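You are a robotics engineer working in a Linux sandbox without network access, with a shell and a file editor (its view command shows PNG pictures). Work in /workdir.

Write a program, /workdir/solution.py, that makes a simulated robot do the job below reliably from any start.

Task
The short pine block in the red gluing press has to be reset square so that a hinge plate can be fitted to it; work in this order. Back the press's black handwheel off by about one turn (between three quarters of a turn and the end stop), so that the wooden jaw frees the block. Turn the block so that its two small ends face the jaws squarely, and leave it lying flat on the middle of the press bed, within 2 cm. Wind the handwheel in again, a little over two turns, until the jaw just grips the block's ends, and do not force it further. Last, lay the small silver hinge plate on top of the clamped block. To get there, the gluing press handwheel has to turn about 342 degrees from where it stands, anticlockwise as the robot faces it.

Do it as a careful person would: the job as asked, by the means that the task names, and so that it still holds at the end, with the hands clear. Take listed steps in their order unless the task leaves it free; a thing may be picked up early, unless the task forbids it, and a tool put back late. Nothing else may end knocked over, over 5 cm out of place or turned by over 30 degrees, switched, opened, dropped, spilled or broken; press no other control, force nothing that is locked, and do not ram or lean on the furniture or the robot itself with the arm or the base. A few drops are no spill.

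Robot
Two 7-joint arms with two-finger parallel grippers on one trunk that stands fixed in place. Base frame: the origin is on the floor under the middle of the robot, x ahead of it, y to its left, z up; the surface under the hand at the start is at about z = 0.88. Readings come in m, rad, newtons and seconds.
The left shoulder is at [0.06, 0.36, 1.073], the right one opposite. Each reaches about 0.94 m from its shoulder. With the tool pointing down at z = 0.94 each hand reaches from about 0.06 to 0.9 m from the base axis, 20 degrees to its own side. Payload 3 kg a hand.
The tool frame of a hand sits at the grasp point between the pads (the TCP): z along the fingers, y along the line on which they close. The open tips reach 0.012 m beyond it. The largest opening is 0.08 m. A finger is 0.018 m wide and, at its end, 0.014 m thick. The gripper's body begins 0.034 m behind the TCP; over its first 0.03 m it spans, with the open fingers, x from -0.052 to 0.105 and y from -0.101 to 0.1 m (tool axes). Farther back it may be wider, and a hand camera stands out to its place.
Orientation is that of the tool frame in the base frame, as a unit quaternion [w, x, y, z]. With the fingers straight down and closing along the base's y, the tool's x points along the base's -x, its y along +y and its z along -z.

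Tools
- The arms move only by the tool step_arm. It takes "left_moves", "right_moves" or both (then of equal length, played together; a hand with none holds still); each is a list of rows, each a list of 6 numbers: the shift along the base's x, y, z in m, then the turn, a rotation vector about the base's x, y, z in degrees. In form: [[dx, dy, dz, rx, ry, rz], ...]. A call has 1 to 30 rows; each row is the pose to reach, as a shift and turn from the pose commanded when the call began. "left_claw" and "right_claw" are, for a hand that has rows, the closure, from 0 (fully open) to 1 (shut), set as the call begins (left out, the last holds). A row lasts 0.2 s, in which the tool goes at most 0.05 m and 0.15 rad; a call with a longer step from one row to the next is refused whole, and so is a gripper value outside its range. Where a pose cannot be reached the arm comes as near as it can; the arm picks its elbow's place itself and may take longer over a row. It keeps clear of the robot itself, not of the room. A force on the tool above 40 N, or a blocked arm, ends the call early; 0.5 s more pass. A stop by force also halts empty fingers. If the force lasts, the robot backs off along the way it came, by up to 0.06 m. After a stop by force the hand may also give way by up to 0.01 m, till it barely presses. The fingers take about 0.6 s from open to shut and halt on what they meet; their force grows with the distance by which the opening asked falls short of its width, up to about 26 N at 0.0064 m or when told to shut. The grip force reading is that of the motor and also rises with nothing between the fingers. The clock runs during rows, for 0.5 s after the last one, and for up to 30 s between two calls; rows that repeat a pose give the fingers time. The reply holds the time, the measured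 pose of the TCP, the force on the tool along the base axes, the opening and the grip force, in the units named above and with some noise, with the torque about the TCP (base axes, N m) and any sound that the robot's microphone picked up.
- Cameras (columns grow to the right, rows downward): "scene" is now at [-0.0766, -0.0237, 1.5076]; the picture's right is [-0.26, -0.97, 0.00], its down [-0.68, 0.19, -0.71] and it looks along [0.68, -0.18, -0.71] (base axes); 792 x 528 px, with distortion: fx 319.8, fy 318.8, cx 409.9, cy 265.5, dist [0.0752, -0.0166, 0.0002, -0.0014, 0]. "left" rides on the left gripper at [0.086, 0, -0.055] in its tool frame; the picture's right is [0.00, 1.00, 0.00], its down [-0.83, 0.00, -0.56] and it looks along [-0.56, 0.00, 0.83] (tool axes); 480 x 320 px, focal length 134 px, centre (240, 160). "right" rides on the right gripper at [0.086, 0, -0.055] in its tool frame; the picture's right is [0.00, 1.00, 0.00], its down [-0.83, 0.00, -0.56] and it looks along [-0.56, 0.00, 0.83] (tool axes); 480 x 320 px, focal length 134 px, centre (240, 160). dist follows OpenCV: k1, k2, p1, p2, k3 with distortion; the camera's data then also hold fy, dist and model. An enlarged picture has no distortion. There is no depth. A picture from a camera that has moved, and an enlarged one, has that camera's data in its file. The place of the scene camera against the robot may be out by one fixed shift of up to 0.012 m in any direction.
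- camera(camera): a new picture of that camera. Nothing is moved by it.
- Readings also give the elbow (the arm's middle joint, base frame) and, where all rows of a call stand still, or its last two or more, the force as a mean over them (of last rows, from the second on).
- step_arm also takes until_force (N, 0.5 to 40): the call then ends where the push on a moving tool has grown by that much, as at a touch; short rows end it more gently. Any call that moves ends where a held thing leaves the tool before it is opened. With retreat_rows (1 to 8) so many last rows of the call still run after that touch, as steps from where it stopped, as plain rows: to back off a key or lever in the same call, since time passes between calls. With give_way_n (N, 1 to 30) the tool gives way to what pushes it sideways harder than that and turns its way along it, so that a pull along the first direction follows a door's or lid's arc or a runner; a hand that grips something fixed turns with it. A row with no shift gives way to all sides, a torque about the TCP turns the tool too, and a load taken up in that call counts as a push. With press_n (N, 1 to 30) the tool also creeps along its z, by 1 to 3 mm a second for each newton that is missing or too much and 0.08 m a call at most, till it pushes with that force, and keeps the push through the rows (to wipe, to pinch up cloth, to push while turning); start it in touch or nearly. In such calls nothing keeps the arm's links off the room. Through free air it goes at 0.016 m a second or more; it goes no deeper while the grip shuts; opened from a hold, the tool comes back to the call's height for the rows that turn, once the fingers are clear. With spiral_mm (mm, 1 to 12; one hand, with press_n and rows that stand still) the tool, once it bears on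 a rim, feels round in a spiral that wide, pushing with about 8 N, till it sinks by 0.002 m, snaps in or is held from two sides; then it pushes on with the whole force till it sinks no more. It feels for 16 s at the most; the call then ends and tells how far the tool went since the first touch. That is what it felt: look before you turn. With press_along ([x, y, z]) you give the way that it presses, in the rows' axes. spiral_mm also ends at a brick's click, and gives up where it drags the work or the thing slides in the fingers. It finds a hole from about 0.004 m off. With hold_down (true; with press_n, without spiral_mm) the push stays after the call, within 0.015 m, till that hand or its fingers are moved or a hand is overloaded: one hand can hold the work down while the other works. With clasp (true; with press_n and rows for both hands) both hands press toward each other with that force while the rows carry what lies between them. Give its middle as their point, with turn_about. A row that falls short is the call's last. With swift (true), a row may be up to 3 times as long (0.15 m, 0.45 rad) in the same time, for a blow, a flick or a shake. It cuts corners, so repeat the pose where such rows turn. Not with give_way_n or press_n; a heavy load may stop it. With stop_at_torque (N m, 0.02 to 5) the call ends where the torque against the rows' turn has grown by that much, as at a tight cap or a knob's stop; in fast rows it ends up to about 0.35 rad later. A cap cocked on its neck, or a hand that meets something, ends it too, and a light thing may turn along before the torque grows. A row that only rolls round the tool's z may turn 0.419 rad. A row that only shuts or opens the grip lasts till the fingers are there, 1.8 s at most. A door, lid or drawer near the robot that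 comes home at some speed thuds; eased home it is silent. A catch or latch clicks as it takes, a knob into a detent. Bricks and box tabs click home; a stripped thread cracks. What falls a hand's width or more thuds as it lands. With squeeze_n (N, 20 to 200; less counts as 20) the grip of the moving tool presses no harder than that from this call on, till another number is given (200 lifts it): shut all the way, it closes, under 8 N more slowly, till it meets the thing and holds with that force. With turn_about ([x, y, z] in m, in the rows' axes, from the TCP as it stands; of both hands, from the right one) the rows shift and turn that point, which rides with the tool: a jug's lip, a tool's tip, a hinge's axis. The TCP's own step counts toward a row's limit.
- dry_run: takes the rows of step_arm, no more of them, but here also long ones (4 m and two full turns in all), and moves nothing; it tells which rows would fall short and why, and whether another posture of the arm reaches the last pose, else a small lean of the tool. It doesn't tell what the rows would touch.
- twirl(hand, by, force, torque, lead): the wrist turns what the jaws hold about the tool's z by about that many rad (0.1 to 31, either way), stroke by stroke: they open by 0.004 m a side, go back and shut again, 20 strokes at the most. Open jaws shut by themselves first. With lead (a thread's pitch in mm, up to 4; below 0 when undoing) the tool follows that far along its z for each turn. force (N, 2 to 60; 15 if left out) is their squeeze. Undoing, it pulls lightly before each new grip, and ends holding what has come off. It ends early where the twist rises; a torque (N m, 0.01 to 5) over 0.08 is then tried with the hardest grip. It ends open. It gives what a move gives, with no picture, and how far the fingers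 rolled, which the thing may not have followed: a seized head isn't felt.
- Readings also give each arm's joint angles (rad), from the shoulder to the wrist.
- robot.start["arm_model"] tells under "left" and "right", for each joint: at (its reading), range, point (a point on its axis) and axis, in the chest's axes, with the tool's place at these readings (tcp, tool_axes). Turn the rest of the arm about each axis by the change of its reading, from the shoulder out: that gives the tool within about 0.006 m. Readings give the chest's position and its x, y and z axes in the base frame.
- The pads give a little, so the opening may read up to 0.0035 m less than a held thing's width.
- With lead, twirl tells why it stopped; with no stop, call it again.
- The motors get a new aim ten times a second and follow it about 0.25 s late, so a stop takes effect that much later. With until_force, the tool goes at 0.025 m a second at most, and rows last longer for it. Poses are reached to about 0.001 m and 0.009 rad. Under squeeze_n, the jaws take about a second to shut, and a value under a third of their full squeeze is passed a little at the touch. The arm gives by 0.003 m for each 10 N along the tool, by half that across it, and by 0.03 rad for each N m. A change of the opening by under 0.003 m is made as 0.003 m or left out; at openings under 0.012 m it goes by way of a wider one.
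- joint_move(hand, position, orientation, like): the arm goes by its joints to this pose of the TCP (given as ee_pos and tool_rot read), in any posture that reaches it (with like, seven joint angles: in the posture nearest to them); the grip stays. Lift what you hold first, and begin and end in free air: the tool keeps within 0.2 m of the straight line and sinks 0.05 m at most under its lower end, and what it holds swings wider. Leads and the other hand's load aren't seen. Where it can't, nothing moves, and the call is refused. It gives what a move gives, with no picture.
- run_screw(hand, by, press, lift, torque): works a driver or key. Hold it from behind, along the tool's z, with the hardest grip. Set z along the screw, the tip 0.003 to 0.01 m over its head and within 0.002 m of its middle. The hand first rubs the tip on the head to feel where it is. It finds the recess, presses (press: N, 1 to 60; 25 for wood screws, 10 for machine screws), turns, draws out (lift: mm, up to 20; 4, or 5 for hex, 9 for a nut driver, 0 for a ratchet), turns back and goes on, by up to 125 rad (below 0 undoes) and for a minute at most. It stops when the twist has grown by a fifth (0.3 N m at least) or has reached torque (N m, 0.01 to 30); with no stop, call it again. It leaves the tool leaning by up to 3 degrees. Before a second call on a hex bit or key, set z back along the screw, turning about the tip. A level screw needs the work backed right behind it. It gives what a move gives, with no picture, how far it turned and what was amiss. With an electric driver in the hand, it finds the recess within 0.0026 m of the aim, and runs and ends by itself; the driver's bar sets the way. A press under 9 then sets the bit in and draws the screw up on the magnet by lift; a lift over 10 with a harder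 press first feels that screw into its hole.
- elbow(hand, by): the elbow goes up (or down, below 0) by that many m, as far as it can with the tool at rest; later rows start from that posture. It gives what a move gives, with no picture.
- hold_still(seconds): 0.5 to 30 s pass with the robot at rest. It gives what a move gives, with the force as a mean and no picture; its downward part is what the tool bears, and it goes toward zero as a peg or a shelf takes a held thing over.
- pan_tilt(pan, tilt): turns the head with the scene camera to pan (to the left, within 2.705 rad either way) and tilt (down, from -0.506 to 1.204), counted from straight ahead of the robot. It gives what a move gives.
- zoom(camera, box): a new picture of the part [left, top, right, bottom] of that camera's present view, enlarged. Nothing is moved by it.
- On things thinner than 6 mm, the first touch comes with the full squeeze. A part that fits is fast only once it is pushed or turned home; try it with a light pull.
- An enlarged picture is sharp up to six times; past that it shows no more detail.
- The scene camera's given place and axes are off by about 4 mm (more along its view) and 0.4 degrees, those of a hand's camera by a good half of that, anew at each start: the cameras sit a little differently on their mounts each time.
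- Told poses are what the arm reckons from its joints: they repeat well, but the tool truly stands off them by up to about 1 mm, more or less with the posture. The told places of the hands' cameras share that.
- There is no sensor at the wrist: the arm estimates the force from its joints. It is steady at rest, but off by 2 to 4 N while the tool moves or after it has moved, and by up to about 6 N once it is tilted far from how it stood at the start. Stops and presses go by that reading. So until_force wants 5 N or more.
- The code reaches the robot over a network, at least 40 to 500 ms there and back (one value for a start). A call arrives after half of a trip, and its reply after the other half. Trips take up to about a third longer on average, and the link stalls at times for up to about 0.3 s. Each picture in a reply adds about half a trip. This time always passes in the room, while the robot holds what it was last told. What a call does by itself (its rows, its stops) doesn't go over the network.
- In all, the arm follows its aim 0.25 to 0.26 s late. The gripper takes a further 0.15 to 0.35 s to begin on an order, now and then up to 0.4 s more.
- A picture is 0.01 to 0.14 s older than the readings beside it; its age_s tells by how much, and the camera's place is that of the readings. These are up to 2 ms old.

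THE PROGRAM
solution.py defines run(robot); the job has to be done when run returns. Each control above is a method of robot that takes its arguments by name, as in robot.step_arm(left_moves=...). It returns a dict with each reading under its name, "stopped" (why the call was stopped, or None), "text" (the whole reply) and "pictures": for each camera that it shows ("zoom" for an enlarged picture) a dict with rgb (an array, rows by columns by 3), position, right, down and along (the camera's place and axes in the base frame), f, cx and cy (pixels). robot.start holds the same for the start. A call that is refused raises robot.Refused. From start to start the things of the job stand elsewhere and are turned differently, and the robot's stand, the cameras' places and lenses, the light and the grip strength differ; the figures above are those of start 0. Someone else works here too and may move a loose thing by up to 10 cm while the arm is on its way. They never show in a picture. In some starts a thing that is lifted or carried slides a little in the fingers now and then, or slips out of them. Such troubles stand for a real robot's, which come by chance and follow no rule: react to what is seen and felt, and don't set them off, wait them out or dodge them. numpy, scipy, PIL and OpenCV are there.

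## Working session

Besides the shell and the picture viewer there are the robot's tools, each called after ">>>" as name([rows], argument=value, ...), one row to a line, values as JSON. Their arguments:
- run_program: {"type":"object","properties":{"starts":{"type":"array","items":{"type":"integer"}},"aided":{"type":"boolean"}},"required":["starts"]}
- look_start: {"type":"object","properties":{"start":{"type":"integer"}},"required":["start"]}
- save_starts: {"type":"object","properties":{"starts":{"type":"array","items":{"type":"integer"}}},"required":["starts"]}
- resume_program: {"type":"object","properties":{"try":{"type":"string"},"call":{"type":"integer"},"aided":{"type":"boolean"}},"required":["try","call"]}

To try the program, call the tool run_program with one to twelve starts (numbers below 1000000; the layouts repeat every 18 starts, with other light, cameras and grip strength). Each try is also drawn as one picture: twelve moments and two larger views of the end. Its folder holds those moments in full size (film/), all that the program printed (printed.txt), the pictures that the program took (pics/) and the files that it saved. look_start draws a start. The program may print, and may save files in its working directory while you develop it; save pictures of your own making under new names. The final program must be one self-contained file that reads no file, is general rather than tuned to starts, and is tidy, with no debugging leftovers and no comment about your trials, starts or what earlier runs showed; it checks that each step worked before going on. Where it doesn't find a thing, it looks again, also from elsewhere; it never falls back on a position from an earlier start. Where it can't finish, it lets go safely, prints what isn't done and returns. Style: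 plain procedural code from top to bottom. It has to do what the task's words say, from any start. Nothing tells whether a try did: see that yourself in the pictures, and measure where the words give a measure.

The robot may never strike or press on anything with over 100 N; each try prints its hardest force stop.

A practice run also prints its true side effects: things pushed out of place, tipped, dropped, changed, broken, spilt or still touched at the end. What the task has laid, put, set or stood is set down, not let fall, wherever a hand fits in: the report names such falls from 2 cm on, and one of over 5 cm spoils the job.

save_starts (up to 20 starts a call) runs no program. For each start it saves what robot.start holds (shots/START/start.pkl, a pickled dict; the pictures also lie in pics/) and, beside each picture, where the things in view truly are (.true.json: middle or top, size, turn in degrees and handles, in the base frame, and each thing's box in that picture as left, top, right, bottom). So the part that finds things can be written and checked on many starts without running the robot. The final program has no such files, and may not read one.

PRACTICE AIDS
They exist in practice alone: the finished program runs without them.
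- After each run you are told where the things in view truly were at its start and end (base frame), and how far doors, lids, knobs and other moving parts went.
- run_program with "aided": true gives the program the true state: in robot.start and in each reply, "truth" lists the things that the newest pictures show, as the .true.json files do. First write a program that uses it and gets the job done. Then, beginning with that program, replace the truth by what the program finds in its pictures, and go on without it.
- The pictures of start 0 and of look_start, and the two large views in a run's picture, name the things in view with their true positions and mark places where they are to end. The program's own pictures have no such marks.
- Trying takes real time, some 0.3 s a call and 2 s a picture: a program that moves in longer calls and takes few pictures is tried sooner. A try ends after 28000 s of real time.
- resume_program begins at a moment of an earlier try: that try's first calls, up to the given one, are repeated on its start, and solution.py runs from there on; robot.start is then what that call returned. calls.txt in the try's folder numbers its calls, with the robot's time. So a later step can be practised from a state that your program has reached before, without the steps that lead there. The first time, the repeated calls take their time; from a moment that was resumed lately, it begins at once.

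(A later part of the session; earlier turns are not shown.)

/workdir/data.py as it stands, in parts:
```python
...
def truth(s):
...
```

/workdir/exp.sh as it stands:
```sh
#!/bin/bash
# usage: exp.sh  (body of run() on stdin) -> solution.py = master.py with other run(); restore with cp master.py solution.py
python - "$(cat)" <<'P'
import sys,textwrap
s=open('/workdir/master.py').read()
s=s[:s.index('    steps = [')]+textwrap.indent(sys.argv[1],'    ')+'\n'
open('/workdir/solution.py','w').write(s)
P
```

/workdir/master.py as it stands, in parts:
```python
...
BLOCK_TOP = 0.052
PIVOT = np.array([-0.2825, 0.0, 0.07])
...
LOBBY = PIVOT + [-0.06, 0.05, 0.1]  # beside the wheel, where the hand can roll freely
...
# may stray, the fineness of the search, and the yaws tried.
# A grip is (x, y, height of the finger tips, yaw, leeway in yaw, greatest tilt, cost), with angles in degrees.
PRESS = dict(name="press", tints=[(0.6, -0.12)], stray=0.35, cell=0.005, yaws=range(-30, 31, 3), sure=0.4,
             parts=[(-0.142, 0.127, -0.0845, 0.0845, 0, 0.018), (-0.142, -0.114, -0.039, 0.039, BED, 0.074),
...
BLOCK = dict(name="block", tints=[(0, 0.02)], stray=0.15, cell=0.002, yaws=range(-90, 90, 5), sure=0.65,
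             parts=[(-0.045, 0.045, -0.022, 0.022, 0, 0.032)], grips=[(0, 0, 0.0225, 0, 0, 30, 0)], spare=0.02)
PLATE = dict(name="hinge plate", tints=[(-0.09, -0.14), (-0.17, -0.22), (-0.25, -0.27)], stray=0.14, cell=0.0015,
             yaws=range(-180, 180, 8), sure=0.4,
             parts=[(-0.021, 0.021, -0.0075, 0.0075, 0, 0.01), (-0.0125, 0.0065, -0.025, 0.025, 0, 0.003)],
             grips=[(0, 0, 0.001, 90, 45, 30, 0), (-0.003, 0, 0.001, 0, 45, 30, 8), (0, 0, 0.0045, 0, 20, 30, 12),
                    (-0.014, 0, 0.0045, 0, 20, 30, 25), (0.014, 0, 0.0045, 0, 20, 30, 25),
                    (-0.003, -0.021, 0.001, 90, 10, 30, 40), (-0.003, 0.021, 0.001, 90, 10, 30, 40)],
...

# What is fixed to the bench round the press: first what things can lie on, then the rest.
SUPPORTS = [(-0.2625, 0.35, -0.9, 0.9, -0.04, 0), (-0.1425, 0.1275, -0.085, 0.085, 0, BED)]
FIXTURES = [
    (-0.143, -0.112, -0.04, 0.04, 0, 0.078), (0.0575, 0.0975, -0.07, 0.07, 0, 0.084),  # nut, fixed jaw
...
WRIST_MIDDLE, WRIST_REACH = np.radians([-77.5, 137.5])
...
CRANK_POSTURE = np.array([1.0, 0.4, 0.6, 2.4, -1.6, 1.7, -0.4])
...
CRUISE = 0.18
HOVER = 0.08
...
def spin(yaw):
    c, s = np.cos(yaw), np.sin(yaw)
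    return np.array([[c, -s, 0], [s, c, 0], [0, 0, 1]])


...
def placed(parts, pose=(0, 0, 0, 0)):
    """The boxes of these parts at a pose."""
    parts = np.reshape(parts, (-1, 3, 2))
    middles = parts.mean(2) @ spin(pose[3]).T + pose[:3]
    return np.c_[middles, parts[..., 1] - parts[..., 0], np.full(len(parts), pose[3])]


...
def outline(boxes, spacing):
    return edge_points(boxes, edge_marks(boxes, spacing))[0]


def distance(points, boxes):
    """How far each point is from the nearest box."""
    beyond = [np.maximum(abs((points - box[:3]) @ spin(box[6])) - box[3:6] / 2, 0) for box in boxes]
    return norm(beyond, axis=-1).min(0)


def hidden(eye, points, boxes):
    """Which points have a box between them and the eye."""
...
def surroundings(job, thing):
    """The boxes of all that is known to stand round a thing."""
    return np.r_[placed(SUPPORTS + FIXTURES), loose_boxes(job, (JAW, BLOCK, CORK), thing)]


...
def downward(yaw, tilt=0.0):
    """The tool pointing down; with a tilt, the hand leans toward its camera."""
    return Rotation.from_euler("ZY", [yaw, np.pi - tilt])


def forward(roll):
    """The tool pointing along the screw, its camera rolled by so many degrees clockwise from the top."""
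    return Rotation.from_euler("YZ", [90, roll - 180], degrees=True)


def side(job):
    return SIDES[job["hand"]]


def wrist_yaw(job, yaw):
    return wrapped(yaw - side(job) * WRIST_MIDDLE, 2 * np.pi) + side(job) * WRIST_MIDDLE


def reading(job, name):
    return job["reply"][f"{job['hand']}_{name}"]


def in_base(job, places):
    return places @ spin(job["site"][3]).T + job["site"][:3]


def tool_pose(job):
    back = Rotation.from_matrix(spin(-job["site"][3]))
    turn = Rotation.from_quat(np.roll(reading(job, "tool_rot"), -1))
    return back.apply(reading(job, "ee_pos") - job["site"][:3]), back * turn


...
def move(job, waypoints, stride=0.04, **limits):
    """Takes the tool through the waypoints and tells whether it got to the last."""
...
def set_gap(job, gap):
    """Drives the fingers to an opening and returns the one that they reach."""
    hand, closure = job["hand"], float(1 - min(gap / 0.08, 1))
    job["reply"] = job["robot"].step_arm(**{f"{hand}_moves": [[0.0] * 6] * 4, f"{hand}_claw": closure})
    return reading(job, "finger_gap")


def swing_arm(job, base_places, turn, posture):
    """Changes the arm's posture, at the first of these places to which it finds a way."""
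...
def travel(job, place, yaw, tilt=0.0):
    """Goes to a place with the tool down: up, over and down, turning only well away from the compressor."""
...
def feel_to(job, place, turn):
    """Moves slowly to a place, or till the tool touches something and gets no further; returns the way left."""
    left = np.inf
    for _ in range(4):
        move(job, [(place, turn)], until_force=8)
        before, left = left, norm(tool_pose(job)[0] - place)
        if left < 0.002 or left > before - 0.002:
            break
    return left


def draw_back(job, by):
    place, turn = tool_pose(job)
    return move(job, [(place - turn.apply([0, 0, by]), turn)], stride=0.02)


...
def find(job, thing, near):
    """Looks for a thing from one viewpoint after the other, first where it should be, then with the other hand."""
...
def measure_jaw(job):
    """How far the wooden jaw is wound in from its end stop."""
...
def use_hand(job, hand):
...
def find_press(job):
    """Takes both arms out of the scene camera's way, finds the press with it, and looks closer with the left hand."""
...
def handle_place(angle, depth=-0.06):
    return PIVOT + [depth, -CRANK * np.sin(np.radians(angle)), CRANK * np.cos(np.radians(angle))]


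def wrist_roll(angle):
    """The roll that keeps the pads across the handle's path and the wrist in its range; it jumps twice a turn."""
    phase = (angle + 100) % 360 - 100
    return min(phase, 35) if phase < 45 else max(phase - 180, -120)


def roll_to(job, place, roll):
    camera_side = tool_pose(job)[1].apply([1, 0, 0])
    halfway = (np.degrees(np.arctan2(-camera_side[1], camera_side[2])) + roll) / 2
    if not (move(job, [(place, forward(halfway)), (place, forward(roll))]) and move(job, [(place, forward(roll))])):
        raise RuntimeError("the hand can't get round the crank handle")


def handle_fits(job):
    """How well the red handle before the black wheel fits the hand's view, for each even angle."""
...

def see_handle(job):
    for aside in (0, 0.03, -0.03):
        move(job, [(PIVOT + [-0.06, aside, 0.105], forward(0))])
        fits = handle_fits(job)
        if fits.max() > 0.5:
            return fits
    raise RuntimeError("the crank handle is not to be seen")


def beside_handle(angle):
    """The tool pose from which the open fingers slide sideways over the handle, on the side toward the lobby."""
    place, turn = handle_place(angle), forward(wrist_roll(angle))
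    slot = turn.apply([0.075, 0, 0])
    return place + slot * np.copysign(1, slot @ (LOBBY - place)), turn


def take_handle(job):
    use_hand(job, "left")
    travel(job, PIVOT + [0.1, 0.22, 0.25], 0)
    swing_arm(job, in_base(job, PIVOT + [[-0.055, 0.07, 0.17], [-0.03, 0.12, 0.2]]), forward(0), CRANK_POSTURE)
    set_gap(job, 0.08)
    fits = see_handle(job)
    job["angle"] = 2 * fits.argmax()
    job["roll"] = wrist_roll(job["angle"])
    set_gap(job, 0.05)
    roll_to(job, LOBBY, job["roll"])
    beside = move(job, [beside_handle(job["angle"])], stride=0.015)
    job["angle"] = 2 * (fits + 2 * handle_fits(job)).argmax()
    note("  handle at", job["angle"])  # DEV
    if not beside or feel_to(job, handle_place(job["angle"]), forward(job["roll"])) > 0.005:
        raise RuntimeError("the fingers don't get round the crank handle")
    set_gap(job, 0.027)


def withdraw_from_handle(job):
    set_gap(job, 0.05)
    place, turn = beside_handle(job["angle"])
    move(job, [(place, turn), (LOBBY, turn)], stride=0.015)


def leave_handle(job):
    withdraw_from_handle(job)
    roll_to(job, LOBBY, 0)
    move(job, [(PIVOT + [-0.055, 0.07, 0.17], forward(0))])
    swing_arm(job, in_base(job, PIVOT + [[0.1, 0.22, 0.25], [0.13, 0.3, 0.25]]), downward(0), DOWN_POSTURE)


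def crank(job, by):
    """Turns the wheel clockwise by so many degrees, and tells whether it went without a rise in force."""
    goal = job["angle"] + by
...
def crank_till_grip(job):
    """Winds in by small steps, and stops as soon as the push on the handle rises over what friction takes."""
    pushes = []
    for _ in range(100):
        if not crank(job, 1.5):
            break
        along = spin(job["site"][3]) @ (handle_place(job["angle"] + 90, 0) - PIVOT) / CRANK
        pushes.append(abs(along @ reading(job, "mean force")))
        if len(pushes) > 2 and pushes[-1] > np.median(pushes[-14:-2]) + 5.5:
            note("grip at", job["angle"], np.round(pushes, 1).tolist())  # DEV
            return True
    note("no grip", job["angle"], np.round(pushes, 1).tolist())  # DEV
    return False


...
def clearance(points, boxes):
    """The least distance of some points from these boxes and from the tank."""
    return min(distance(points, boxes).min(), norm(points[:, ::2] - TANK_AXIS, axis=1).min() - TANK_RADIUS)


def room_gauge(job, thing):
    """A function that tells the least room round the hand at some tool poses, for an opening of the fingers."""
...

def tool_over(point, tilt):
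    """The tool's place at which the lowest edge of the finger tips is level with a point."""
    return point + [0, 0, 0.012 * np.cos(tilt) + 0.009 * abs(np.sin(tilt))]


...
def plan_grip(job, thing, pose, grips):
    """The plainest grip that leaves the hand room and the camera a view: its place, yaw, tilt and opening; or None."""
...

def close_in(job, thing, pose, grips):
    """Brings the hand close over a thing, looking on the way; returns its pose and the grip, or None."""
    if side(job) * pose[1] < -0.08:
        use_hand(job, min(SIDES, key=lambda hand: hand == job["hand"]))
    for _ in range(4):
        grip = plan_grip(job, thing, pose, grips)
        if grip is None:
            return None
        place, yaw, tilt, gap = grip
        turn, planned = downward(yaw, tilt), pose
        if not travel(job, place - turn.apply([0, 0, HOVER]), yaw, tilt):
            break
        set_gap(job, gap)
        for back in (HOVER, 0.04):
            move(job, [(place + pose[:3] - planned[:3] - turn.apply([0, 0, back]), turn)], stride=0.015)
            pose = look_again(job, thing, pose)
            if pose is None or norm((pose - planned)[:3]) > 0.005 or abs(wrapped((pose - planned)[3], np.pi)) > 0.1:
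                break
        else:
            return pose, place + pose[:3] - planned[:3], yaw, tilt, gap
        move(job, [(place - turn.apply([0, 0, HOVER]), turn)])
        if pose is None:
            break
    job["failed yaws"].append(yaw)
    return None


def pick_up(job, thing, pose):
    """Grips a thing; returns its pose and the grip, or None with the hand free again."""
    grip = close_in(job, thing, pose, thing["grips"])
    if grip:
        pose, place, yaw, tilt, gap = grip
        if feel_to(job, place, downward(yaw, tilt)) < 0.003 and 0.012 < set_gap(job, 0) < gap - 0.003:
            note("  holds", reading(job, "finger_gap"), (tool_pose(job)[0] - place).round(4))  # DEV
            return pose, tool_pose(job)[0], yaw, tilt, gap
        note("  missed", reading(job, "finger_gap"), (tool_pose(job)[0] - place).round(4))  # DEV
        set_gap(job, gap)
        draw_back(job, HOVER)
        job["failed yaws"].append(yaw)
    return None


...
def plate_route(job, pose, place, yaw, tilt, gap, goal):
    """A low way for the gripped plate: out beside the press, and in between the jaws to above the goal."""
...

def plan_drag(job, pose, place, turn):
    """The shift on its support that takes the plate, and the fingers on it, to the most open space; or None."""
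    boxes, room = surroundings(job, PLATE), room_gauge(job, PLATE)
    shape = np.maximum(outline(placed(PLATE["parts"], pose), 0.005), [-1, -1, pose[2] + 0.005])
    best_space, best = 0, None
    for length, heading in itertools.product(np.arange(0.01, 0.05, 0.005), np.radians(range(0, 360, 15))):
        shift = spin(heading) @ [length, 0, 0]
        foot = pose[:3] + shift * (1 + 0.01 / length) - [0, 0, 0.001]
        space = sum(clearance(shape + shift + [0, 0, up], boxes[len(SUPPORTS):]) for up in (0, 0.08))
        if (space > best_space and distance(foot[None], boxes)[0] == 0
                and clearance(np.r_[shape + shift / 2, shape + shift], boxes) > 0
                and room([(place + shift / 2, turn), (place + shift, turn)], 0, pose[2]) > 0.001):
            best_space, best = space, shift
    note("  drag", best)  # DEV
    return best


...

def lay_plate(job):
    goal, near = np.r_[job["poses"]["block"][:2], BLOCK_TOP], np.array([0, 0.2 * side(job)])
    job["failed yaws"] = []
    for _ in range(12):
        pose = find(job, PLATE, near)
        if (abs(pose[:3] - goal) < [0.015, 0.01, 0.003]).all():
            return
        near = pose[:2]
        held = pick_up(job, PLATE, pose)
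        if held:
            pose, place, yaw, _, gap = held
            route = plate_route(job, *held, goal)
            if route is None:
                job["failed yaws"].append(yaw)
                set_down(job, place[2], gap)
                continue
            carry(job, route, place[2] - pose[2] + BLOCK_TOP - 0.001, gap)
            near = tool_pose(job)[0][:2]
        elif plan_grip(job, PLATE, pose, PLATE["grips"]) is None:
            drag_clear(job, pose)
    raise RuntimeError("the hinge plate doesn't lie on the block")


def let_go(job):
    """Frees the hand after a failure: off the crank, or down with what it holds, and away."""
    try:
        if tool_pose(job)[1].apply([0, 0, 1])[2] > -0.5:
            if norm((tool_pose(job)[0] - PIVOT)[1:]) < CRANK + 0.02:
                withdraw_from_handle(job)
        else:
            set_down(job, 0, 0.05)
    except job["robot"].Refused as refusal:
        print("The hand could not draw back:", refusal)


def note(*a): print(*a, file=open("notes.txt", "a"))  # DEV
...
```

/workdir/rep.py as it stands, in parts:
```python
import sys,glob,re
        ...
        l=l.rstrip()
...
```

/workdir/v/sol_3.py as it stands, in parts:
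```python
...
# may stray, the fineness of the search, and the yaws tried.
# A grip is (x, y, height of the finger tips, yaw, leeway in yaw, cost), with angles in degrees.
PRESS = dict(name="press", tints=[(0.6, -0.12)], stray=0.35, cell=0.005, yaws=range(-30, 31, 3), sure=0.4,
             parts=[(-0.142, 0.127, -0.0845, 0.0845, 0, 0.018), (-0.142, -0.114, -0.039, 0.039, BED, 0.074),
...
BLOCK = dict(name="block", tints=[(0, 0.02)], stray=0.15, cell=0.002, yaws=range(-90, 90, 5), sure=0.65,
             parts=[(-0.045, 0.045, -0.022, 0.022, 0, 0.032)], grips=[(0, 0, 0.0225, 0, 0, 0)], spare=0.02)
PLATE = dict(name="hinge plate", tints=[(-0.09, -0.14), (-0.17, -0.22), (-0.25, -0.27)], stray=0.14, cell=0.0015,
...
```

```bash
cd /workdir && sed -n 67,70p runs/020_start31/log.txt | cut -c1-520; python - <<'E'
s=open('master.py').read()
def rep(a,b):
    global s
    assert s.count(a)==1,(s.count(a),a)
    s=s.replace(a,b)
rep('''# A grip is (x, y, height of the finger tips, yaw, leeway in yaw, greatest tilt, cost), with angles in degrees.
''','''# A grip is (x, y, height of the finger tips, yaw, leeway in yaw, cost), with angles in degrees.
''')
rep('grips=[(0, 0, 0.0225, 0, 0, 30, 0)]','grips=[(0, 0, 0.0225, 0, 0, 0)]')
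a=s.index('grips=[(0, 0, 0.001, 90, 45, 30, 0)');b=s.index('\n\n# What is fixed')
s=s[:a]+'''grips=[(0, 0, 0.001, 90, 25, 0), (-0.003, 0, 0.001, 0, 20, 8), (0, 0, 0.0045, 0, 20, 12),
                    (-0.014, 0, 0.0045, 0, 20, 25), (0.014, 0, 0.0045, 0, 20, 25),
                    (-0.003, -0.021, 0.001, 90, 10, 40), (-0.003, 0.021, 0.001, 90, 10, 40)], spare=0.011,
             touches=[(0, 0, 0.01), (-0.016, 0, 0.01), (0.016, 0, 0.01), (-0.003, -0.02, 0.003), (-0.003, 0.02, 0.003)])'''+s[b:]
a=s.index('def tool_over(point, tilt):');b=s.index('def close_in(')
s=s[:a]+'''def grips(thing, pose):
    """The ways to grip a thing: cost, and the tool's place, yaw, tilt and opening."""
    shape = outline(placed(thing["parts"], pose), 0.002)
    for x, y, height, turned, leeway, cost in thing["grips"]:
        point = pose[:3] + spin(pose[3]) @ [x, y, height]
        for flip, skew in itertools.product((0, 180), range(-leeway, leeway + 1, 5)):
            yaw = pose[3] + np.radians(turned + flip + skew)
            reached = abs((shape[shape[:, 2] > point[2]] - point) @ spin(yaw))
            gap = 2 * reached[reached[:, 0] < 0.013, 1].max() + thing["spare"]
            for tilt in np.radians(range(-30, 31, 10)):
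                place = point + [0, 0, 0.012 * np.cos(tilt) + 0.009 * abs(np.sin(tilt))]
                yield cost + 3 * abs(skew) + abs(np.degrees(tilt)), place, yaw, tilt, gap


def touches(thing, pose):
    """The ways to put the shut fingers, or one finger of the open hand, on top of a thing; given like grips."""
    for yaw, tilt in itertools.product(np.radians(range(0, 360, 10)), np.radians(range(-60, 31, 10))):
        for spot, aside in itertools.product(thing["touches"], (0, -0.047, 0.047)):
            tip = downward(yaw, tilt).apply([0.009 * np.sign(tilt), aside, 0.012])
            cost = 1000 * np.hypot(*spot[:2]) + 300 * abs(aside) + abs(np.degrees(tilt)) / 2
            yield cost, pose[:3] + spin(pose[3]) @ spot - tip, yaw, tilt, 0.08 if aside else 0


def way_in(place, turn):
    backs = [place - turn.apply([0, 0, back]) for back in (0, 0.02, 0.05, HOVER)]
    return [(back, turn) for back in backs + [np.r_[backs[-1][:2], CRUISE]]]


def plan(job, thing, pose, ways):
    """The plainest of these ways that leaves the hand room and the camera a view: (place, yaw, tilt, gap), or None."""
    room, others = room_gauge(job, thing), surroundings(job, thing)
    best_cost, best = np.inf, None
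    for cost, place, yaw, tilt, gap in sorted(ways(thing, pose), key=lambda way: way[0]):
        yaw = wrist_yaw(job, yaw)
        cost += abs(yaw) + 30 * sum(abs(yaw - failed) < 0.3 for failed in job["failed yaws"])
        if cost >= best_cost or abs(yaw - side(job) * WRIST_MIDDLE) > WRIST_REACH:
            continue
        turn = downward(yaw, tilt)
        least = room(way_in(place, turn), gap, pose[2])
        if least > 0.001:
            eye = place + turn.apply([0.086, 0, -0.055 - HOVER])
            cost += 12000 * (0.005 - least) + 50 * hidden(eye, pose[None, :3] + [0, 0, 0.005], others)[0]
            if cost < best_cost:
                best_cost, best = cost, (place, yaw, tilt, gap)
    note("  grip", best and (round(best_cost), best[0].round(4), np.degrees(best[1:3]).round(), round(best[3], 3)))  # DEV
    return best


'''+s[b:]
rep('def close_in(job, thing, pose, grips):','def close_in(job, thing, pose, ways):')
rep('''        grip = plan_grip(job, thing, pose, grips)
        if grip is None:
            return None
        place, yaw, tilt, gap = grip
''','''        way = plan(job, thing, pose, ways)
        if way is None:
            return None
        place, yaw, tilt, gap = way
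''')
rep('''returns its pose and the grip, or None."""
    if side''','''returns its pose and the way chosen, or None."""
    if side''')
rep('close_in(job, thing, pose, thing["grips"])','close_in(job, thing, pose, grips)')
rep('plan_grip(job, PLATE, pose, PLATE["grips"])','plan(job, PLATE, pose, grips)')
a=s.index('def plan_drag(');b=s.index('def lay_plate(job):')
s=s[:a]+'''def plan_drag(job, pose, place, turn, gap):
    """The shift on its support that takes the plate, and the finger on it, to the most open space; or None."""
    boxes, room = surroundings(job, PLATE), room_gauge(job, PLATE)
    shape = np.maximum(outline(placed(PLATE["parts"], pose), 0.005), [-1, -1, pose[2] + 0.005])
    best_space, best = 0, None
    for heading in np.radians(range(0, 360, 15)):
        for length in np.arange(0.01, 0.081, 0.01):
            shift = spin(heading) @ [length, 0, 0]
            foot = pose[:3] + shift * (1 + 0.015 / length) - [0, 0, 0.001]
            if (distance(foot[None], boxes)[0] > 0 or clearance(shape + shift, boxes) <= 0
                    or room([(place + shift, turn)], gap, pose[2]) < 0.001):
                break
            space = sum(clearance(shape + shift + [0, 0, up], boxes[len(SUPPORTS):]) for up in (0, 0.08))
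            if space > best_space:
                best_space, best = space, shift
    note("  drag", best)  # DEV
    return best


def drag_clear(job, pose):
    """Draws the plate toward open space with a finger on its top, where there is no room to grip it."""
    touch = close_in(job, PLATE, pose, touches)
    if touch:
        pose, place, yaw, tilt, gap = touch
        turn = downward(yaw, tilt)
        shift = plan_drag(job, pose, place, turn, gap)
        if shift is not None and feel_to(job, place, turn) < 0.015:
            move(job, [(tool_pose(job)[0] + shift, turn)], stride=0.003, press_n=8, press_along=[0, 0, -1])
            note("  dragged", (tool_pose(job)[0] - place).round(4), reading(job, "ft_force"), job["reply"]["stopped"])  # DEV
        else:
            job["failed yaws"].append(yaw)
        draw_back(job, HOVER)


'''+s[b:]
rep('until_force=8)','until_force=11)')
rep('[-14:-2]) + 5.5','[-14:-2]) + 6.5')
a=s.index('def see_handle(job):');b=s.index('def leave_handle(job):')
s=s[:a]+'''def beside_handle(angle):
    """The tool pose from which the open fingers slide sideways over the handle, on the side toward the lobby."""
    place, turn = handle_place(angle), forward(wrist_roll(angle))
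    slot = turn.apply([0.075, 0, 0])
    return place + slot * np.copysign(1, slot @ (LOBBY - place)), turn


def withdraw_from_handle(job):
    set_gap(job, 0.05)
    place, turn = beside_handle(job["angle"])
    move(job, [(place, turn), (LOBBY, turn)], stride=0.015)
    roll_to(job, LOBBY, 0)


def take_handle(job):
    """Finds the handle from above the wheel, looks again from beside it, and cages it."""
    use_hand(job, "left")
    travel(job, PIVOT + [0.1, 0.22, 0.25], 0)
    swing_arm(job, in_base(job, PIVOT + [[-0.055, 0.07, 0.17], [-0.03, 0.12, 0.2]]), forward(0), CRANK_POSTURE)
    for aside in (0, 0.03, -0.03):
        set_gap(job, 0.08)
        move(job, [(PIVOT + [-0.06, aside, 0.105], forward(0))])
        fits = handle_fits(job)
        if fits.max() < 0.5:
            continue
        job["angle"] = 2 * fits.argmax()
        job["roll"] = wrist_roll(job["angle"])
        set_gap(job, 0.05)
        roll_to(job, LOBBY, job["roll"])
        if move(job, [beside_handle(job["angle"])], stride=0.015):
            job["angle"] = 2 * (fits + 2 * handle_fits(job)).argmax()
            note("  handle at", job["angle"])  # DEV
            if feel_to(job, handle_place(job["angle"]), forward(job["roll"])) < 0.005:
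                set_gap(job, 0.027)
                return
        withdraw_from_handle(job)
    raise RuntimeError("the fingers didn't find their way round the crank handle")


'''+s[b:]
rep('''    withdraw_from_handle(job)
    roll_to(job, LOBBY, 0)
    move(''','''    withdraw_from_handle(job)
    move(''')
rep('''    except job["robot"].Refused as refusal:
        print("The hand could not draw back:", refusal)''','''    except (RuntimeError, job["robot"].Refused) as trouble:
        print("The hand could not draw back:", trouble)''')
open('master.py','w').write(s)
E
cp master.py solution.py
cat > t15.py <<'E'
# planner statistics for displaced plates
from data import *
import sys,time,pickle
from multiprocessing import Pool
S.note=lambda *a:None
def case(k):
    rng=np.random.default_rng(k);s=k%18
    site,P=truth(s)
    job=dict(hand='left',poses={'jaw':np.array([.025,0,0,0]),'block':np.array([.0125,0,.02,0]),'cork block':P['cork']});job['failed yaws']=[]
    boxes=surroundings(job,PLATE)
    while True:
        pl=P['plate']+np.r_[spin(rng.uniform(0,6.28))@[rng.uniform(.03,.1),0,0],rng.uniform(-.5,.5)]
        if pl[0]>-.24 and clearance(np.maximum(outline(placed(PLATE['parts'],pl),.004),[-1,-1,.006]),boxes)>.003: break
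    if k==0: pl=np.array([.187,.153,0,-2.25])
    if pl[1]<-.08: job['hand']='right'
    return s,job,pl
def one(k):
    s,job,pl=case(k);p0=pl.copy();log=[];t0=time.time()
    for n in range(4):
        g=plan(job,PLATE,pl,grips)
        if g is not None:
            r=plate_route(job,pl,*g,np.array([.0125,0,BLOCK_TOP]))
            return k,p0,('ok' if r else 'noroute')+'+'*n,log,round(time.time()-t0)
        t=plan(job,PLATE,pl,touches)
        if t is None: return k,p0,'untouchable',log,round(time.time()-t0)
        sh=plan_drag(job,pl,t[0],downward(t[1],t[2]),t[3])
        if sh is None: return k,p0,'nodrag',log,round(time.time()-t0)
        log.append((*np.degrees(t[1:3]).round().tolist(),t[3],sh[:2].round(3).tolist()));pl=pl+np.r_[sh,0]
    return k,p0,'stuck',log,0
if __name__=='__main__':
    with Pool(2) as p: R=p.map(one,eval(sys.argv[1]),1)
    from collections import Counter
    print(Counter(r[2] for r in R))
    for r in R:
        if r[2]!='ok': print(r[0],r[1].round(3).tolist(),*r[2:])
E
time OMP_NUM_THREADS=1 OPENBLAS_NUM_THREADS=1 python t15.py "range(144)"
```

```text
67 step_arm move<carry<square_block<run [-0.0049, -0.0463, 0.0009, -0.2313, 0.2312, -26.1004] | l [0.5129, -0.1006, 0.9387] F [0.7, 1.1, -1.9] gap 0.043 39.3 q [0.663, 0.44, 0.145, 1.82, -0.082, 0.887, 0.852]  []
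68 step_arm move<feel_to<set_down<carry [0.0, 0.0, -0.0044, 0.0, 0.0, 0.0] | l [0.513, -0.1006, 0.9387] F [0.6, 1.0, -1.8] gap 0.043 39.1 q [0.663, 0.44, 0.145, 1.82, -0.082, 0.887, 0.852] STOP ["stopped in row 3 (left hand): the force on the tool changed by as much as was asked; the commanded pose now lies on the row's line, as far along as the tool got"]
69 step_arm move<feel_to<set_down<carry [-0.0001, -0.0, -0.0044, 0.1146, 0.0002, 0.0001] | l [0.513, -0.1006, 0.9387] F [0.5, 1.2, -1.9] gap 0.043 39.5 q [0.663, 0.44, 0.145, 1.82, -0.082, 0.887, 0.852] STOP ["stopped in row 3 (left hand): the force on the tool changed by as much as was asked; the commanded pose now lies on the row's line, as far along as the tool got"]
70 step_arm set_gap<set_down<carry<square_block [0.0, 0.0, 0.0, 0.0, 0.0, 0.0] | l [0.513, -0.1006, 0.9387] F [0.4, 0.9, -1.8] gap 0.064 0.0 q [0.663, 0.44, 0.145, 1.82, -0.082, 0.887, 0.852]  []
Counter({'ok': 118, 'ok+': 17, 'untouchable': 5, 'stuck': 2, 'ok++': 1, 'noroute+': 1})
0 [0.187, 0.153, 0.0, -2.25] untouchable [] 15
2 [0.049, 0.267, 0.0, 0.508] ok+ [(0.0, 0.0, 0.08, [-0.04, -0.069])] 3
8 [-0.203, 0.037, 0.0, -0.772] ok++ [(60.0, -50.0, 0.08, [-0.01, 0.017]), (-40.0, 0.0, 0.08, [0.02, 0.035])] 24
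11 [0.149, 0.309, 0.0, -2.098] stuck [(-10.0, 20.0, 0.08, [0.003, 0.01]), (-10.0, 20.0, 0.08, [-0.0, -0.01]), (-10.0, 20.0, 0.08, [0.0, 0.01]), (-10.0, 20.0, 0.08, [-0.0, -0.01])] 0
13 [0.178, 0.131, 0.0, -1.923] ok+ [(20.0, 30.0, 0.08, [-0.077, 0.021])] 15
14 [0.099, 0.13, 0.0, -1.246] ok+ [(30.0, 0.0, 0.08, [-0.057, 0.057])] 3
15 [0.156, 0.144, 0.0, -0.04] ok+ [(20.0, 30.0, 0.08, [-0.077, 0.021])] 7
21 [0.142, 0.184, 0.0, -2.224] ok+ [(10.0, 30.0, 0, [-0.08, 0.0])] 3
28 [0.146, 0.12, 0.0, -0.432] ok+ [(20.0, 20.0, 0.08, [-0.069, 0.04])] 5
29 [0.167, 0.282, 0.0, -2.18] untouchable [] 13
31 [0.147, 0.179, 0.0, -2.061] ok+ [(20.0, 30.0, 0.08, [-0.08, 0.0])] 4
35 [0.183, 0.18, 0.0, -0.442] untouchable [] 13
65 [0.168, 0.281, 0.0, -2.324] untouchable [] 12
66 [0.112, 0.142, 0.0, -0.235] ok+ [(20.0, 0.0, 0.08, [-0.061, 0.035])] 3
69 [0.167, 0.106, 0.0, -0.174] ok+ [(20.0, 30.0, 0.08, [-0.013, 0.048])] 16
77 [0.058, 0.111, 0.0, -2.368] ok+ [(-30.0, 20.0, 0, [0.0, 0.07])] 3
79 [0.162, 0.184, 0.0, 2.901] ok+ [(-150.0, -50.0, 0.08, [-0.048, -0.013])] 10
82 [0.181, 0.192, 0.0, -0.98] ok+ [(-140.0, -50.0, 0.08, [-0.08, 0.0])] 14
93 [0.147, 0.139, 0.0, -2.746] ok+ [(20.0, 30.0, 0.08, [-0.069, 0.04])] 6
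98 [-0.183, 0.082, 0.0, -0.878] noroute+ [(-100.0, 0.0, 0, [-0.014, 0.014])] 5
100 [0.128, 0.132, 0.0, -0.909] ok+ [(20.0, 10.0, 0.08, [-0.069, 0.04])] 2
104 [0.114, 0.111, 0.0, -1.733] ok+ [(20.0, 0.0, 0.08, [-0.035, 0.061])] 2
115 [0.11, 0.132, 0.0, 2.523] ok+ [(20.0, 0.0, 0.08, [-0.035, 0.035])] 4
118 [0.178, 0.153, 0.0, -0.921] ok+ [(20.0, 30.0, 0.08, [-0.077, 0.021])] 13
119 [0.156, 0.327, 0.0, -2.675] stuck [(-10.0, 30.0, 0.08, [0.005, 0.009]), (-10.0, 30.0, 0.08, [-0.003, -0.01]), (-10.0, 30.0, 0.08, [0.003, 0.01]), (-10.0, 30.0, 0.08, [-0.003, -0.01])] 0
133 [0.197, 0.191, 0.0, 2.339] untouchable [] 14
real	3m7.379s
user	4m31.716s
sys	1m15.166s
```

```bash
cd /workdir && python - <<'E'
s=open('master.py').read()
def rep(a,b):
    global s
    assert s.count(a)==1,(s.count(a),a)
    s=s.replace(a,b)
rep('until_force=11)','until_force=10)')
rep('''            if space > best_space:
''','''            if space > best_space and length > 0.015:
''')
rep('''touches=[(0, 0, 0.01), (-0.016, 0, 0.01), (0.016, 0, 0.01), (-0.003, -0.02, 0.003), (-0.003, 0.02, 0.003)])''',
'''touches=[(0, 0, 0.01), (-0.017, 0, 0.01), (0.017, 0, 0.01), (-0.003, -0.021, 0.003), (-0.003, 0.021, 0.003)])''')
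rep('np.radians(range(-60, 31, 10))','np.radians([-60, -55, -50, -40, -20, 0, 10, 20, 30, 35])')
open('master.py','w').write(s)
t=open('t15.py').read()
a=t.index('    for n in range(4)');b=t.index("if __name__")
t=t[:a]+'''    for n in range(9):
        g=plan(job,PLATE,pl,grips)
        if g is not None:
            r=plate_route(job,pl,*g,np.array([.0125,0,BLOCK_TOP]))
            if r: return k,p0,'ok'+'+'*n,log,round(time.time()-t0)
            job['failed yaws'].append(g[1]);log.append('noroute');continue
        t=plan(job,PLATE,pl,touches)
        if t is None: return k,p0,'untouchable',log,round(time.time()-t0)
        sh=plan_drag(job,pl,t[0],downward(t[1],t[2]),t[3])
        if sh is None: job['failed yaws'].append(t[1]);log.append(('nodrag',round(np.degrees(t[1]))));continue
        log.append((*np.degrees(t[1:3]).round().tolist(),t[3],sh[:2].round(3).tolist()));pl=pl+np.r_[sh,0]
    return k,p0,'stuck',log,0
'''+t[b:]
open('t15.py','w').write(t)
E
cp master.py solution.py; time OMP_NUM_THREADS=1 OPENBLAS_NUM_THREADS=1 python t15.py "[0,8,11,29,35,65,98,119,133,82]"
```

```text
Counter({'ok++': 4, 'untouchable': 2, 'ok+++': 1, 'ok+++++': 1, 'stuck': 1, 'ok+': 1})
0 [0.187, 0.153, 0.0, -2.25] untouchable [] 15
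8 [-0.203, 0.037, 0.0, -0.772] ok++ [(50.0, -50.0, 0.08, [0.01, 0.017]), (-50.0, 0.0, 0.08, [-0.01, 0.039])] 21
11 [0.149, 0.309, 0.0, -2.098] ok++ [(-10.0, 20.0, 0.08, [-0.0, -0.02]), (-170.0, -55.0, 0.08, [-0.061, -0.035])] 25
29 [0.167, 0.282, 0.0, -2.18] ok+++ [(-180.0, -55.0, 0.08, [-0.03, 0.0]), (0.0, 30.0, 0, [0.0, 0.02]), (0.0, 20.0, 0, [-0.008, -0.029])] 20
35 [0.183, 0.18, 0.0, -0.442] ok++ [(-160.0, -55.0, 0.08, [-0.068, -0.018]), (10.0, 10.0, 0, [-0.035, 0.061])] 18
65 [0.168, 0.281, 0.0, -2.324] ok+++++ [(-180.0, -55.0, 0.08, [-0.03, 0.0]), (0.0, 20.0, 0, [0.0, 0.02]), (0.0, 20.0, 0, [-0.005, -0.019]), (0.0, 20.0, 0, [0.008, 0.029]), (-10.0, 20.0, 0.08, [-0.04, -0.069])] 31
98 [-0.183, 0.082, 0.0, -0.878] ok++ [(-100.0, 0.0, 0, [-0.014, 0.014]), 'noroute'] 7
119 [0.156, 0.327, 0.0, -2.675] stuck [('nodrag', -10), ('nodrag', -10), ('nodrag', -10), ('nodrag', -10), ('nodrag', -10), ('nodrag', -10), ('nodrag', -10), ('nodrag', -10), ('nodrag', -10)] 0
133 [0.197, 0.191, 0.0, 2.339] untouchable [] 15
82 [0.181, 0.192, 0.0, -0.98] ok+ [(-150.0, -55.0, 0.08, [-0.077, -0.021])] 15
real	3m4.318s
user	3m41.166s
sys	1m2.273s
```

```bash
cd /workdir && ./exp.sh <<'E'
find_press(job)
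measure_jaw(job); find(job, BLOCK, (0, 0))
job["failed yaws"] = []
pose = find(job, PLATE, (0, 0.2))
target = np.array([0.178, 0.19, 0, pose[3]]) if pose[1] > 0.16 else np.array([0.16, 0.135, 0, pose[3]])
place, yaw, tilt, gap = plan(job, PLATE, target, touches)
shift = (target - pose)[:3]
def only(thing, p):
    yield 0, place - shift + (p - pose)[:3], yaw, tilt, gap
got = close_in(job, PLATE, pose, only)
if got:
    turn = downward(yaw, tilt)
    note("felt", feel_to(job, got[1], turn))
    move(job, [(place, turn)], stride=0.003, press_n=8, press_along=[0, 0, -1])
    note("pushed", tool_pose(job)[0] - place, reading(job, "ft_force"))
    draw_back(job, HOVER)
for _ in range(4):
    pose = find(job, PLATE, (0.1, 0.2))
    if plan(job, PLATE, pose, grips) is not None:
        break
    drag_clear(job, pose)
E
```

```text
(no output)
```

>>> run_program(starts=[7,15])

```text
start 7: the program ran to its end; ended at 58 s after 23 calls; force stops 0; side effects: none; picture: runs/021_start7/film.png
truly, at the start (base frame, m): gluing press handwheel middle [0.278, -0.057, 0.952], turned to 432.0 degrees (shut 0.0, open 1080.0); pine offcut middle [0.568, -0.005, 0.916], turned 26.0 degrees; gluing press bed top [0.563, -0.05, 0.9], turned -90.0 degrees; hinge plate middle [0.694, 0.151, 0.885], turned 142.0 degrees; front right screw middle [0.47, 0.289, 0.982], turned to 0.0 degrees (shut 0.0, open 1800.0); cork sanding block middle [0.503, 0.2, 0.896], turned 8.0 degrees; compressor switch middle [0.748, 0.1, 1.08], turned to -7.0 degrees (shut -7.0, open 7.0); compressor drain valve middle [0.715, 0.203, 0.935], turned to -0.0 degrees (shut 0.0, open 90.0); compressor regulator middle [0.74, 0.055, 1.13], turned to -0.0 degrees (shut 0.0, open 180.0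); thin packers drawer middle [0.845, 0.219, 1.226], slid to 0.0 (shut 0.0, open 0.13); gluing press jaw middle [0.503, -0.05, 0.922], slid to 0.012 (shut 0.0, open 0.03); compressor relief pull middle [0.712, -0.02, 1.01], slid to -0.0 (shut 0.0, open 0.008); brown plugs drawer middle [0.845, 0.219, 1.307], slid to 0.0 (shut 0.0, open 0.13); compressor fan middle [0.825, -0.046, 1.12], turned to 0.0 degrees (shut 0.0, open 360.0); thick packers drawer middle [0.845, 0.083, 1.226], slid to -0.0 (shut 0.0, open 0.13); odd fixings drawer middle [0.845, -0.053, 1.226], slid to 0.0 (shut 0.0, open 0.13)
truly, at the end (base frame, m): gluing press handwheel middle [0.278, -0.057, 0.952], turned to 432.0 degrees (shut 0.0, open 1080.0); pine offcut middle [0.568, -0.005, 0.916], turned 26.0 degrees; gluing press bed top [0.563, -0.05, 0.9], turned -90.0 degrees; hinge plate middle [0.694, 0.151, 0.885], turned 142.0 degrees; front right screw middle [0.47, 0.289, 0.982], turned to 0.0 degrees (shut 0.0, open 1800.0); compressor regulator middle [0.74, 0.055, 1.13], turned to -0.0 degrees (shut 0.0, open 180.0); compressor switch middle [0.748, 0.1, 1.08], turned to -7.0 degrees (shut -7.0, open 7.0); cork sanding block middle [0.503, 0.2, 0.896], turned 8.0 degrees; compressor relief pull middle [0.712, -0.02, 1.01], slid to -0.0 (shut 0.0, open 0.008); gluing press jaw middle [0.503, -0.05, 0.922], slid to 0.012 (shut 0.0, open 0.03); compressor drain valve middle [0.715, 0.203, 0.935], turned to -0.0 degrees (shut 0.0, open 90.0); air clamp ram middle [0.45, -0.74, 0.968], slid to -0.0 (shut 0.0, open 0.045); thick packers drawer middle [0.845, 0.083, 1.226], slid to -0.0 (shut 0.0, open 0.13); compressor fan middle [0.825, -0.046, 1.12], turned to 0.0 degrees (shut 0.0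, open 360.0); coach screws drawer middle [0.845, 0.083, 1.307], slid to 0.0 (shut 0.0, open 0.13); glue brush middle [0.408, -0.512, 0.887], turned 80.0 degrees
truly, parts that move: gluing press handwheel turns from 0 (shut) to 1080 (open) degrees: 432 at the start, 432 to 432 on the way, 432 at the end; front right screw turns from 0 (shut) to 1800 (open) degrees: 0 at the start, 0 to 0 on the way, 0 at the end; compressor switch turns from -7 (shut) to 7 (open) degrees: -7 at the start, -7 to -7 on the way, -7 at the end; compressor drain valve turns from 0 (shut) to 90 (open) degrees: -0 at the start, -0 to -0 on the way, -0 at the end; compressor regulator turns from 0 (shut) to 180 (open) degrees: -0 at the start, -0 to -0 on the way, -0 at the end; thin packers drawer slides from 0 (shut) to 130 (open) mm: 0 at the start, 0 to 0 on the way, 0 at the end; gluing press jaw slides from 0 (shut) to 30 (open) mm: 12 at the start, 12 to 12 on the way, 12 at the end; compressor relief pull slides from 0 (shut) to 8 (open) mm: -0 at the start, -0 to -0 on the way, -0 at the end

start 15: the program ran to its end; ended at 54 s after 23 calls; force stops 0; side effects: none; picture: runs/021_start15/film.png
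truly, at the start (base frame, m): gluing press handwheel middle [0.278, -0.157, 0.952], turned to 432.0 degrees (shut 0.0, open 1080.0); pine offcut middle [0.568, -0.105, 0.916], turned 26.0 degrees; gluing press bed top [0.563, -0.15, 0.9], turned -90.0 degrees; hinge plate middle [0.651, -0.025, 0.885], turned 18.0 degrees; compressor switch middle [0.748, 0.0, 1.08], turned to -7.0 degrees (shut -7.0, open 7.0); compressor regulator middle [0.74, -0.045, 1.13], turned to -0.0 degrees (shut 0.0, open 180.0); back right screw middle [0.59, 0.189, 0.967], turned to 1800.0 degrees (shut 0.0, open 1800.0); compressor relief pull middle [0.712, -0.12, 1.01], slid to -0.0 (shut 0.0, open 0.008); front right screw middle [0.47, 0.189, 0.982], turned to 0.0 degrees (shut 0.0, open 1800.0); compressor drain valve middle [0.715, 0.103, 0.935], turned to -0.0 degrees (shut 0.0, open 90.0); front right screw thread middle [0.47, 0.189, 0.962], slid to 0.0 (shut 0.0, open 0.015); gluing press jaw middle [0.503, -0.15, 0.922], slid to 0.012 (shut 0.0, open 0.03); cork sanding block middle [0.39, 0.024, 0.896], turned 8.0 degrees; glue pot switch middle [0.596, -0.568, 0.906], turned to -7.0 degrees (shut -7.0, open 7.0); glue brush middle [0.408, -0.612, 0.887], turned 80.0 degrees; carpenter pencil middle [0.83, 0.049, 0.884], turned 70.0 degrees
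truly, at the end (base frame, m): gluing press handwheel middle [0.278, -0.157, 0.952], turned to 432.0 degrees (shut 0.0, open 1080.0); pine offcut middle [0.568, -0.105, 0.916], turned 26.0 degrees; gluing press bed top [0.563, -0.15, 0.9], turned -90.0 degrees; hinge plate middle [0.651, -0.025, 0.885], turned 18.0 degrees; front right screw middle [0.47, 0.189, 0.982], turned to 0.0 degrees (shut 0.0, open 1800.0); compressor regulator middle [0.74, -0.045, 1.13], turned to -0.0 degrees (shut 0.0, open 180.0); compressor switch middle [0.748, 0.0, 1.08], turned to -7.0 degrees (shut -7.0, open 7.0); front right screw thread middle [0.47, 0.189, 0.962], slid to 0.0 (shut 0.0, open 0.015); back right screw middle [0.59, 0.189, 0.967], turned to 1800.0 degrees (shut 0.0, open 1800.0); compressor relief pull middle [0.712, -0.12, 1.01], slid to -0.0 (shut 0.0, open 0.008); gluing press jaw middle [0.503, -0.15, 0.922], slid to 0.012 (shut 0.0, open 0.03); cork sanding block middle [0.39, 0.024, 0.896], turned 8.0 degrees; compressor drain valve middle [0.715, 0.103, 0.935], turned to -0.0 degrees (shut 0.0, open 90.0); thick packers drawer middle [0.845, -0.017, 1.226], slid to -0.0 (shut 0.0, open 0.13); compressor fan middle [0.825, -0.146, 1.12], turned to 0.0 degrees (shut 0.0, open 360.0); glue brush middle [0.408, -0.612, 0.887], turned 80.0 degrees
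truly, parts that move: gluing press handwheel turns from 0 (shut) to 1080 (open) degrees: 432 at the start, 432 to 432 on the way, 432 at the end; compressor switch turns from -7 (shut) to 7 (open) degrees: -7 at the start, -7 to -7 on the way, -7 at the end; compressor regulator turns from 0 (shut) to 180 (open) degrees: -0 at the start, -0 to -0 on the way, -0 at the end; back right screw turns from 0 (shut) to 1800 (open) degrees: 1800 at the start, 1800 to 1800 on the way, 1800 at the end; compressor relief pull slides from 0 (shut) to 8 (open) mm: -0 at the start, -0 to -0 on the way, -0 at the end; front right screw turns from 0 (shut) to 1800 (open) degrees: 0 at the start, 0 to 0 on the way, 0 at the end; compressor drain valve turns from 0 (shut) to 90 (open) degrees: -0 at the start, -0 to -0 on the way, -0 at the end; front right screw thread slides from 0 (shut) to 15 (open) mm: 0 at the start, 0 to 0 on the way, 0 at the end
```

```bash
cd /workdir && cp master.py solution.py; python rep.py 021
```

```text
== runs/021_start7
scene 0.58 [ 0.577 -0.05 0. 0. ]
site [ 0.5623 -0.051 0.88 0.0011] [ 0.0022 0.0025 0.0039 0.0095 0.0051 -0.0026] 0.56
 jaw 0.89 [ 0.0118 -0.0003 0. 0.0014]
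 loc block [0.36, 0.87] [0.006 0.0475 0.02 0.4363]
 loc pl [0.7, 0.03] [0.1315 0.201 0. 2.4435]
 grip (61, ([0.1368, 0.2385, 0.0243]), ([-150., -55.]), 0.08)
 grip None
 loc pl [0.69, 0.03] [0.13 0.201 0. 2.4435]
 grip (105, ([0.1302, 0.2014, 0.0159]), ([28., 30.]), 0.055)
== runs/021_start15
scene 0.59 [ 0.562 -0.16 0. 0. ]
site [ 0.5628 -0.1495 0.88 0.0022] [ 0.0008 0.0034 0.0032 0.0069 0.0004 -0.0041] 0.59
 jaw 0.83 [ 0.0116 -0.0007 0. 0.0019]
 loc block [0.5, 0.82] [0.006 0.0475 0.02 0.4363]
 loc pl [0.59, 0.01, 0.04] [0.0865 0.1275 0. 0.2094]
 grip (32, ([0.1444, 0.1793, 0.025 ]), ([20., 35.]), 0.08)
 grip None
 loc pl [0.6, 0.0, 0.04] [0.0865 0.1275 0. 0.3491]
 grip (94, ([0.0874, 0.1267, 0.0159]), ([-63., 30.]), 0.055)
```

```bash
cd /workdir && ./exp.sh <<'E'
find_press(job)
measure_jaw(job); find(job, BLOCK, (0, 0))
job["failed yaws"] = []
pose = find(job, PLATE, (0, 0.2))
for x in (0.18, 0.17, 0.16, 0.15):
    target = np.array([x, 0.19 if pose[1] > 0.16 else 0.14, 0, pose[3]])
    shift = (target - pose)[:3]
    room = room_gauge(job, PLATE)
    good = [w for w in touches(PLATE, pose) if room([(w[1] + shift, downward(w[2], w[3])), (w[1] + shift - downward(w[2], w[3]).apply([0, 0, 0.04]), downward(w[2], w[3]))], w[4], 0) > 0.001]
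    def only(thing, p):
        for w in good: yield w[0], w[1] + (p - pose)[:3], *w[2:]
    got = close_in(job, PLATE, pose, only)
    if got:
        turn = downward(*got[2:4])
        note("felt", x, feel_to(job, got[1], turn))
        move(job, [(got[1] + shift, turn)], stride=0.003, press_n=8, press_along=[0, 0, -1])
        note("pushed", tool_pose(job)[0] - got[1] - shift, reading(job, "ft_force"))
        draw_back(job, HOVER)
        break
for _ in range(4):
    pose = find(job, PLATE, (0.1, 0.2))
    if plan(job, PLATE, pose, grips) is not None:
        break
    drag_clear(job, pose)
E
```

```text
(no output)
```

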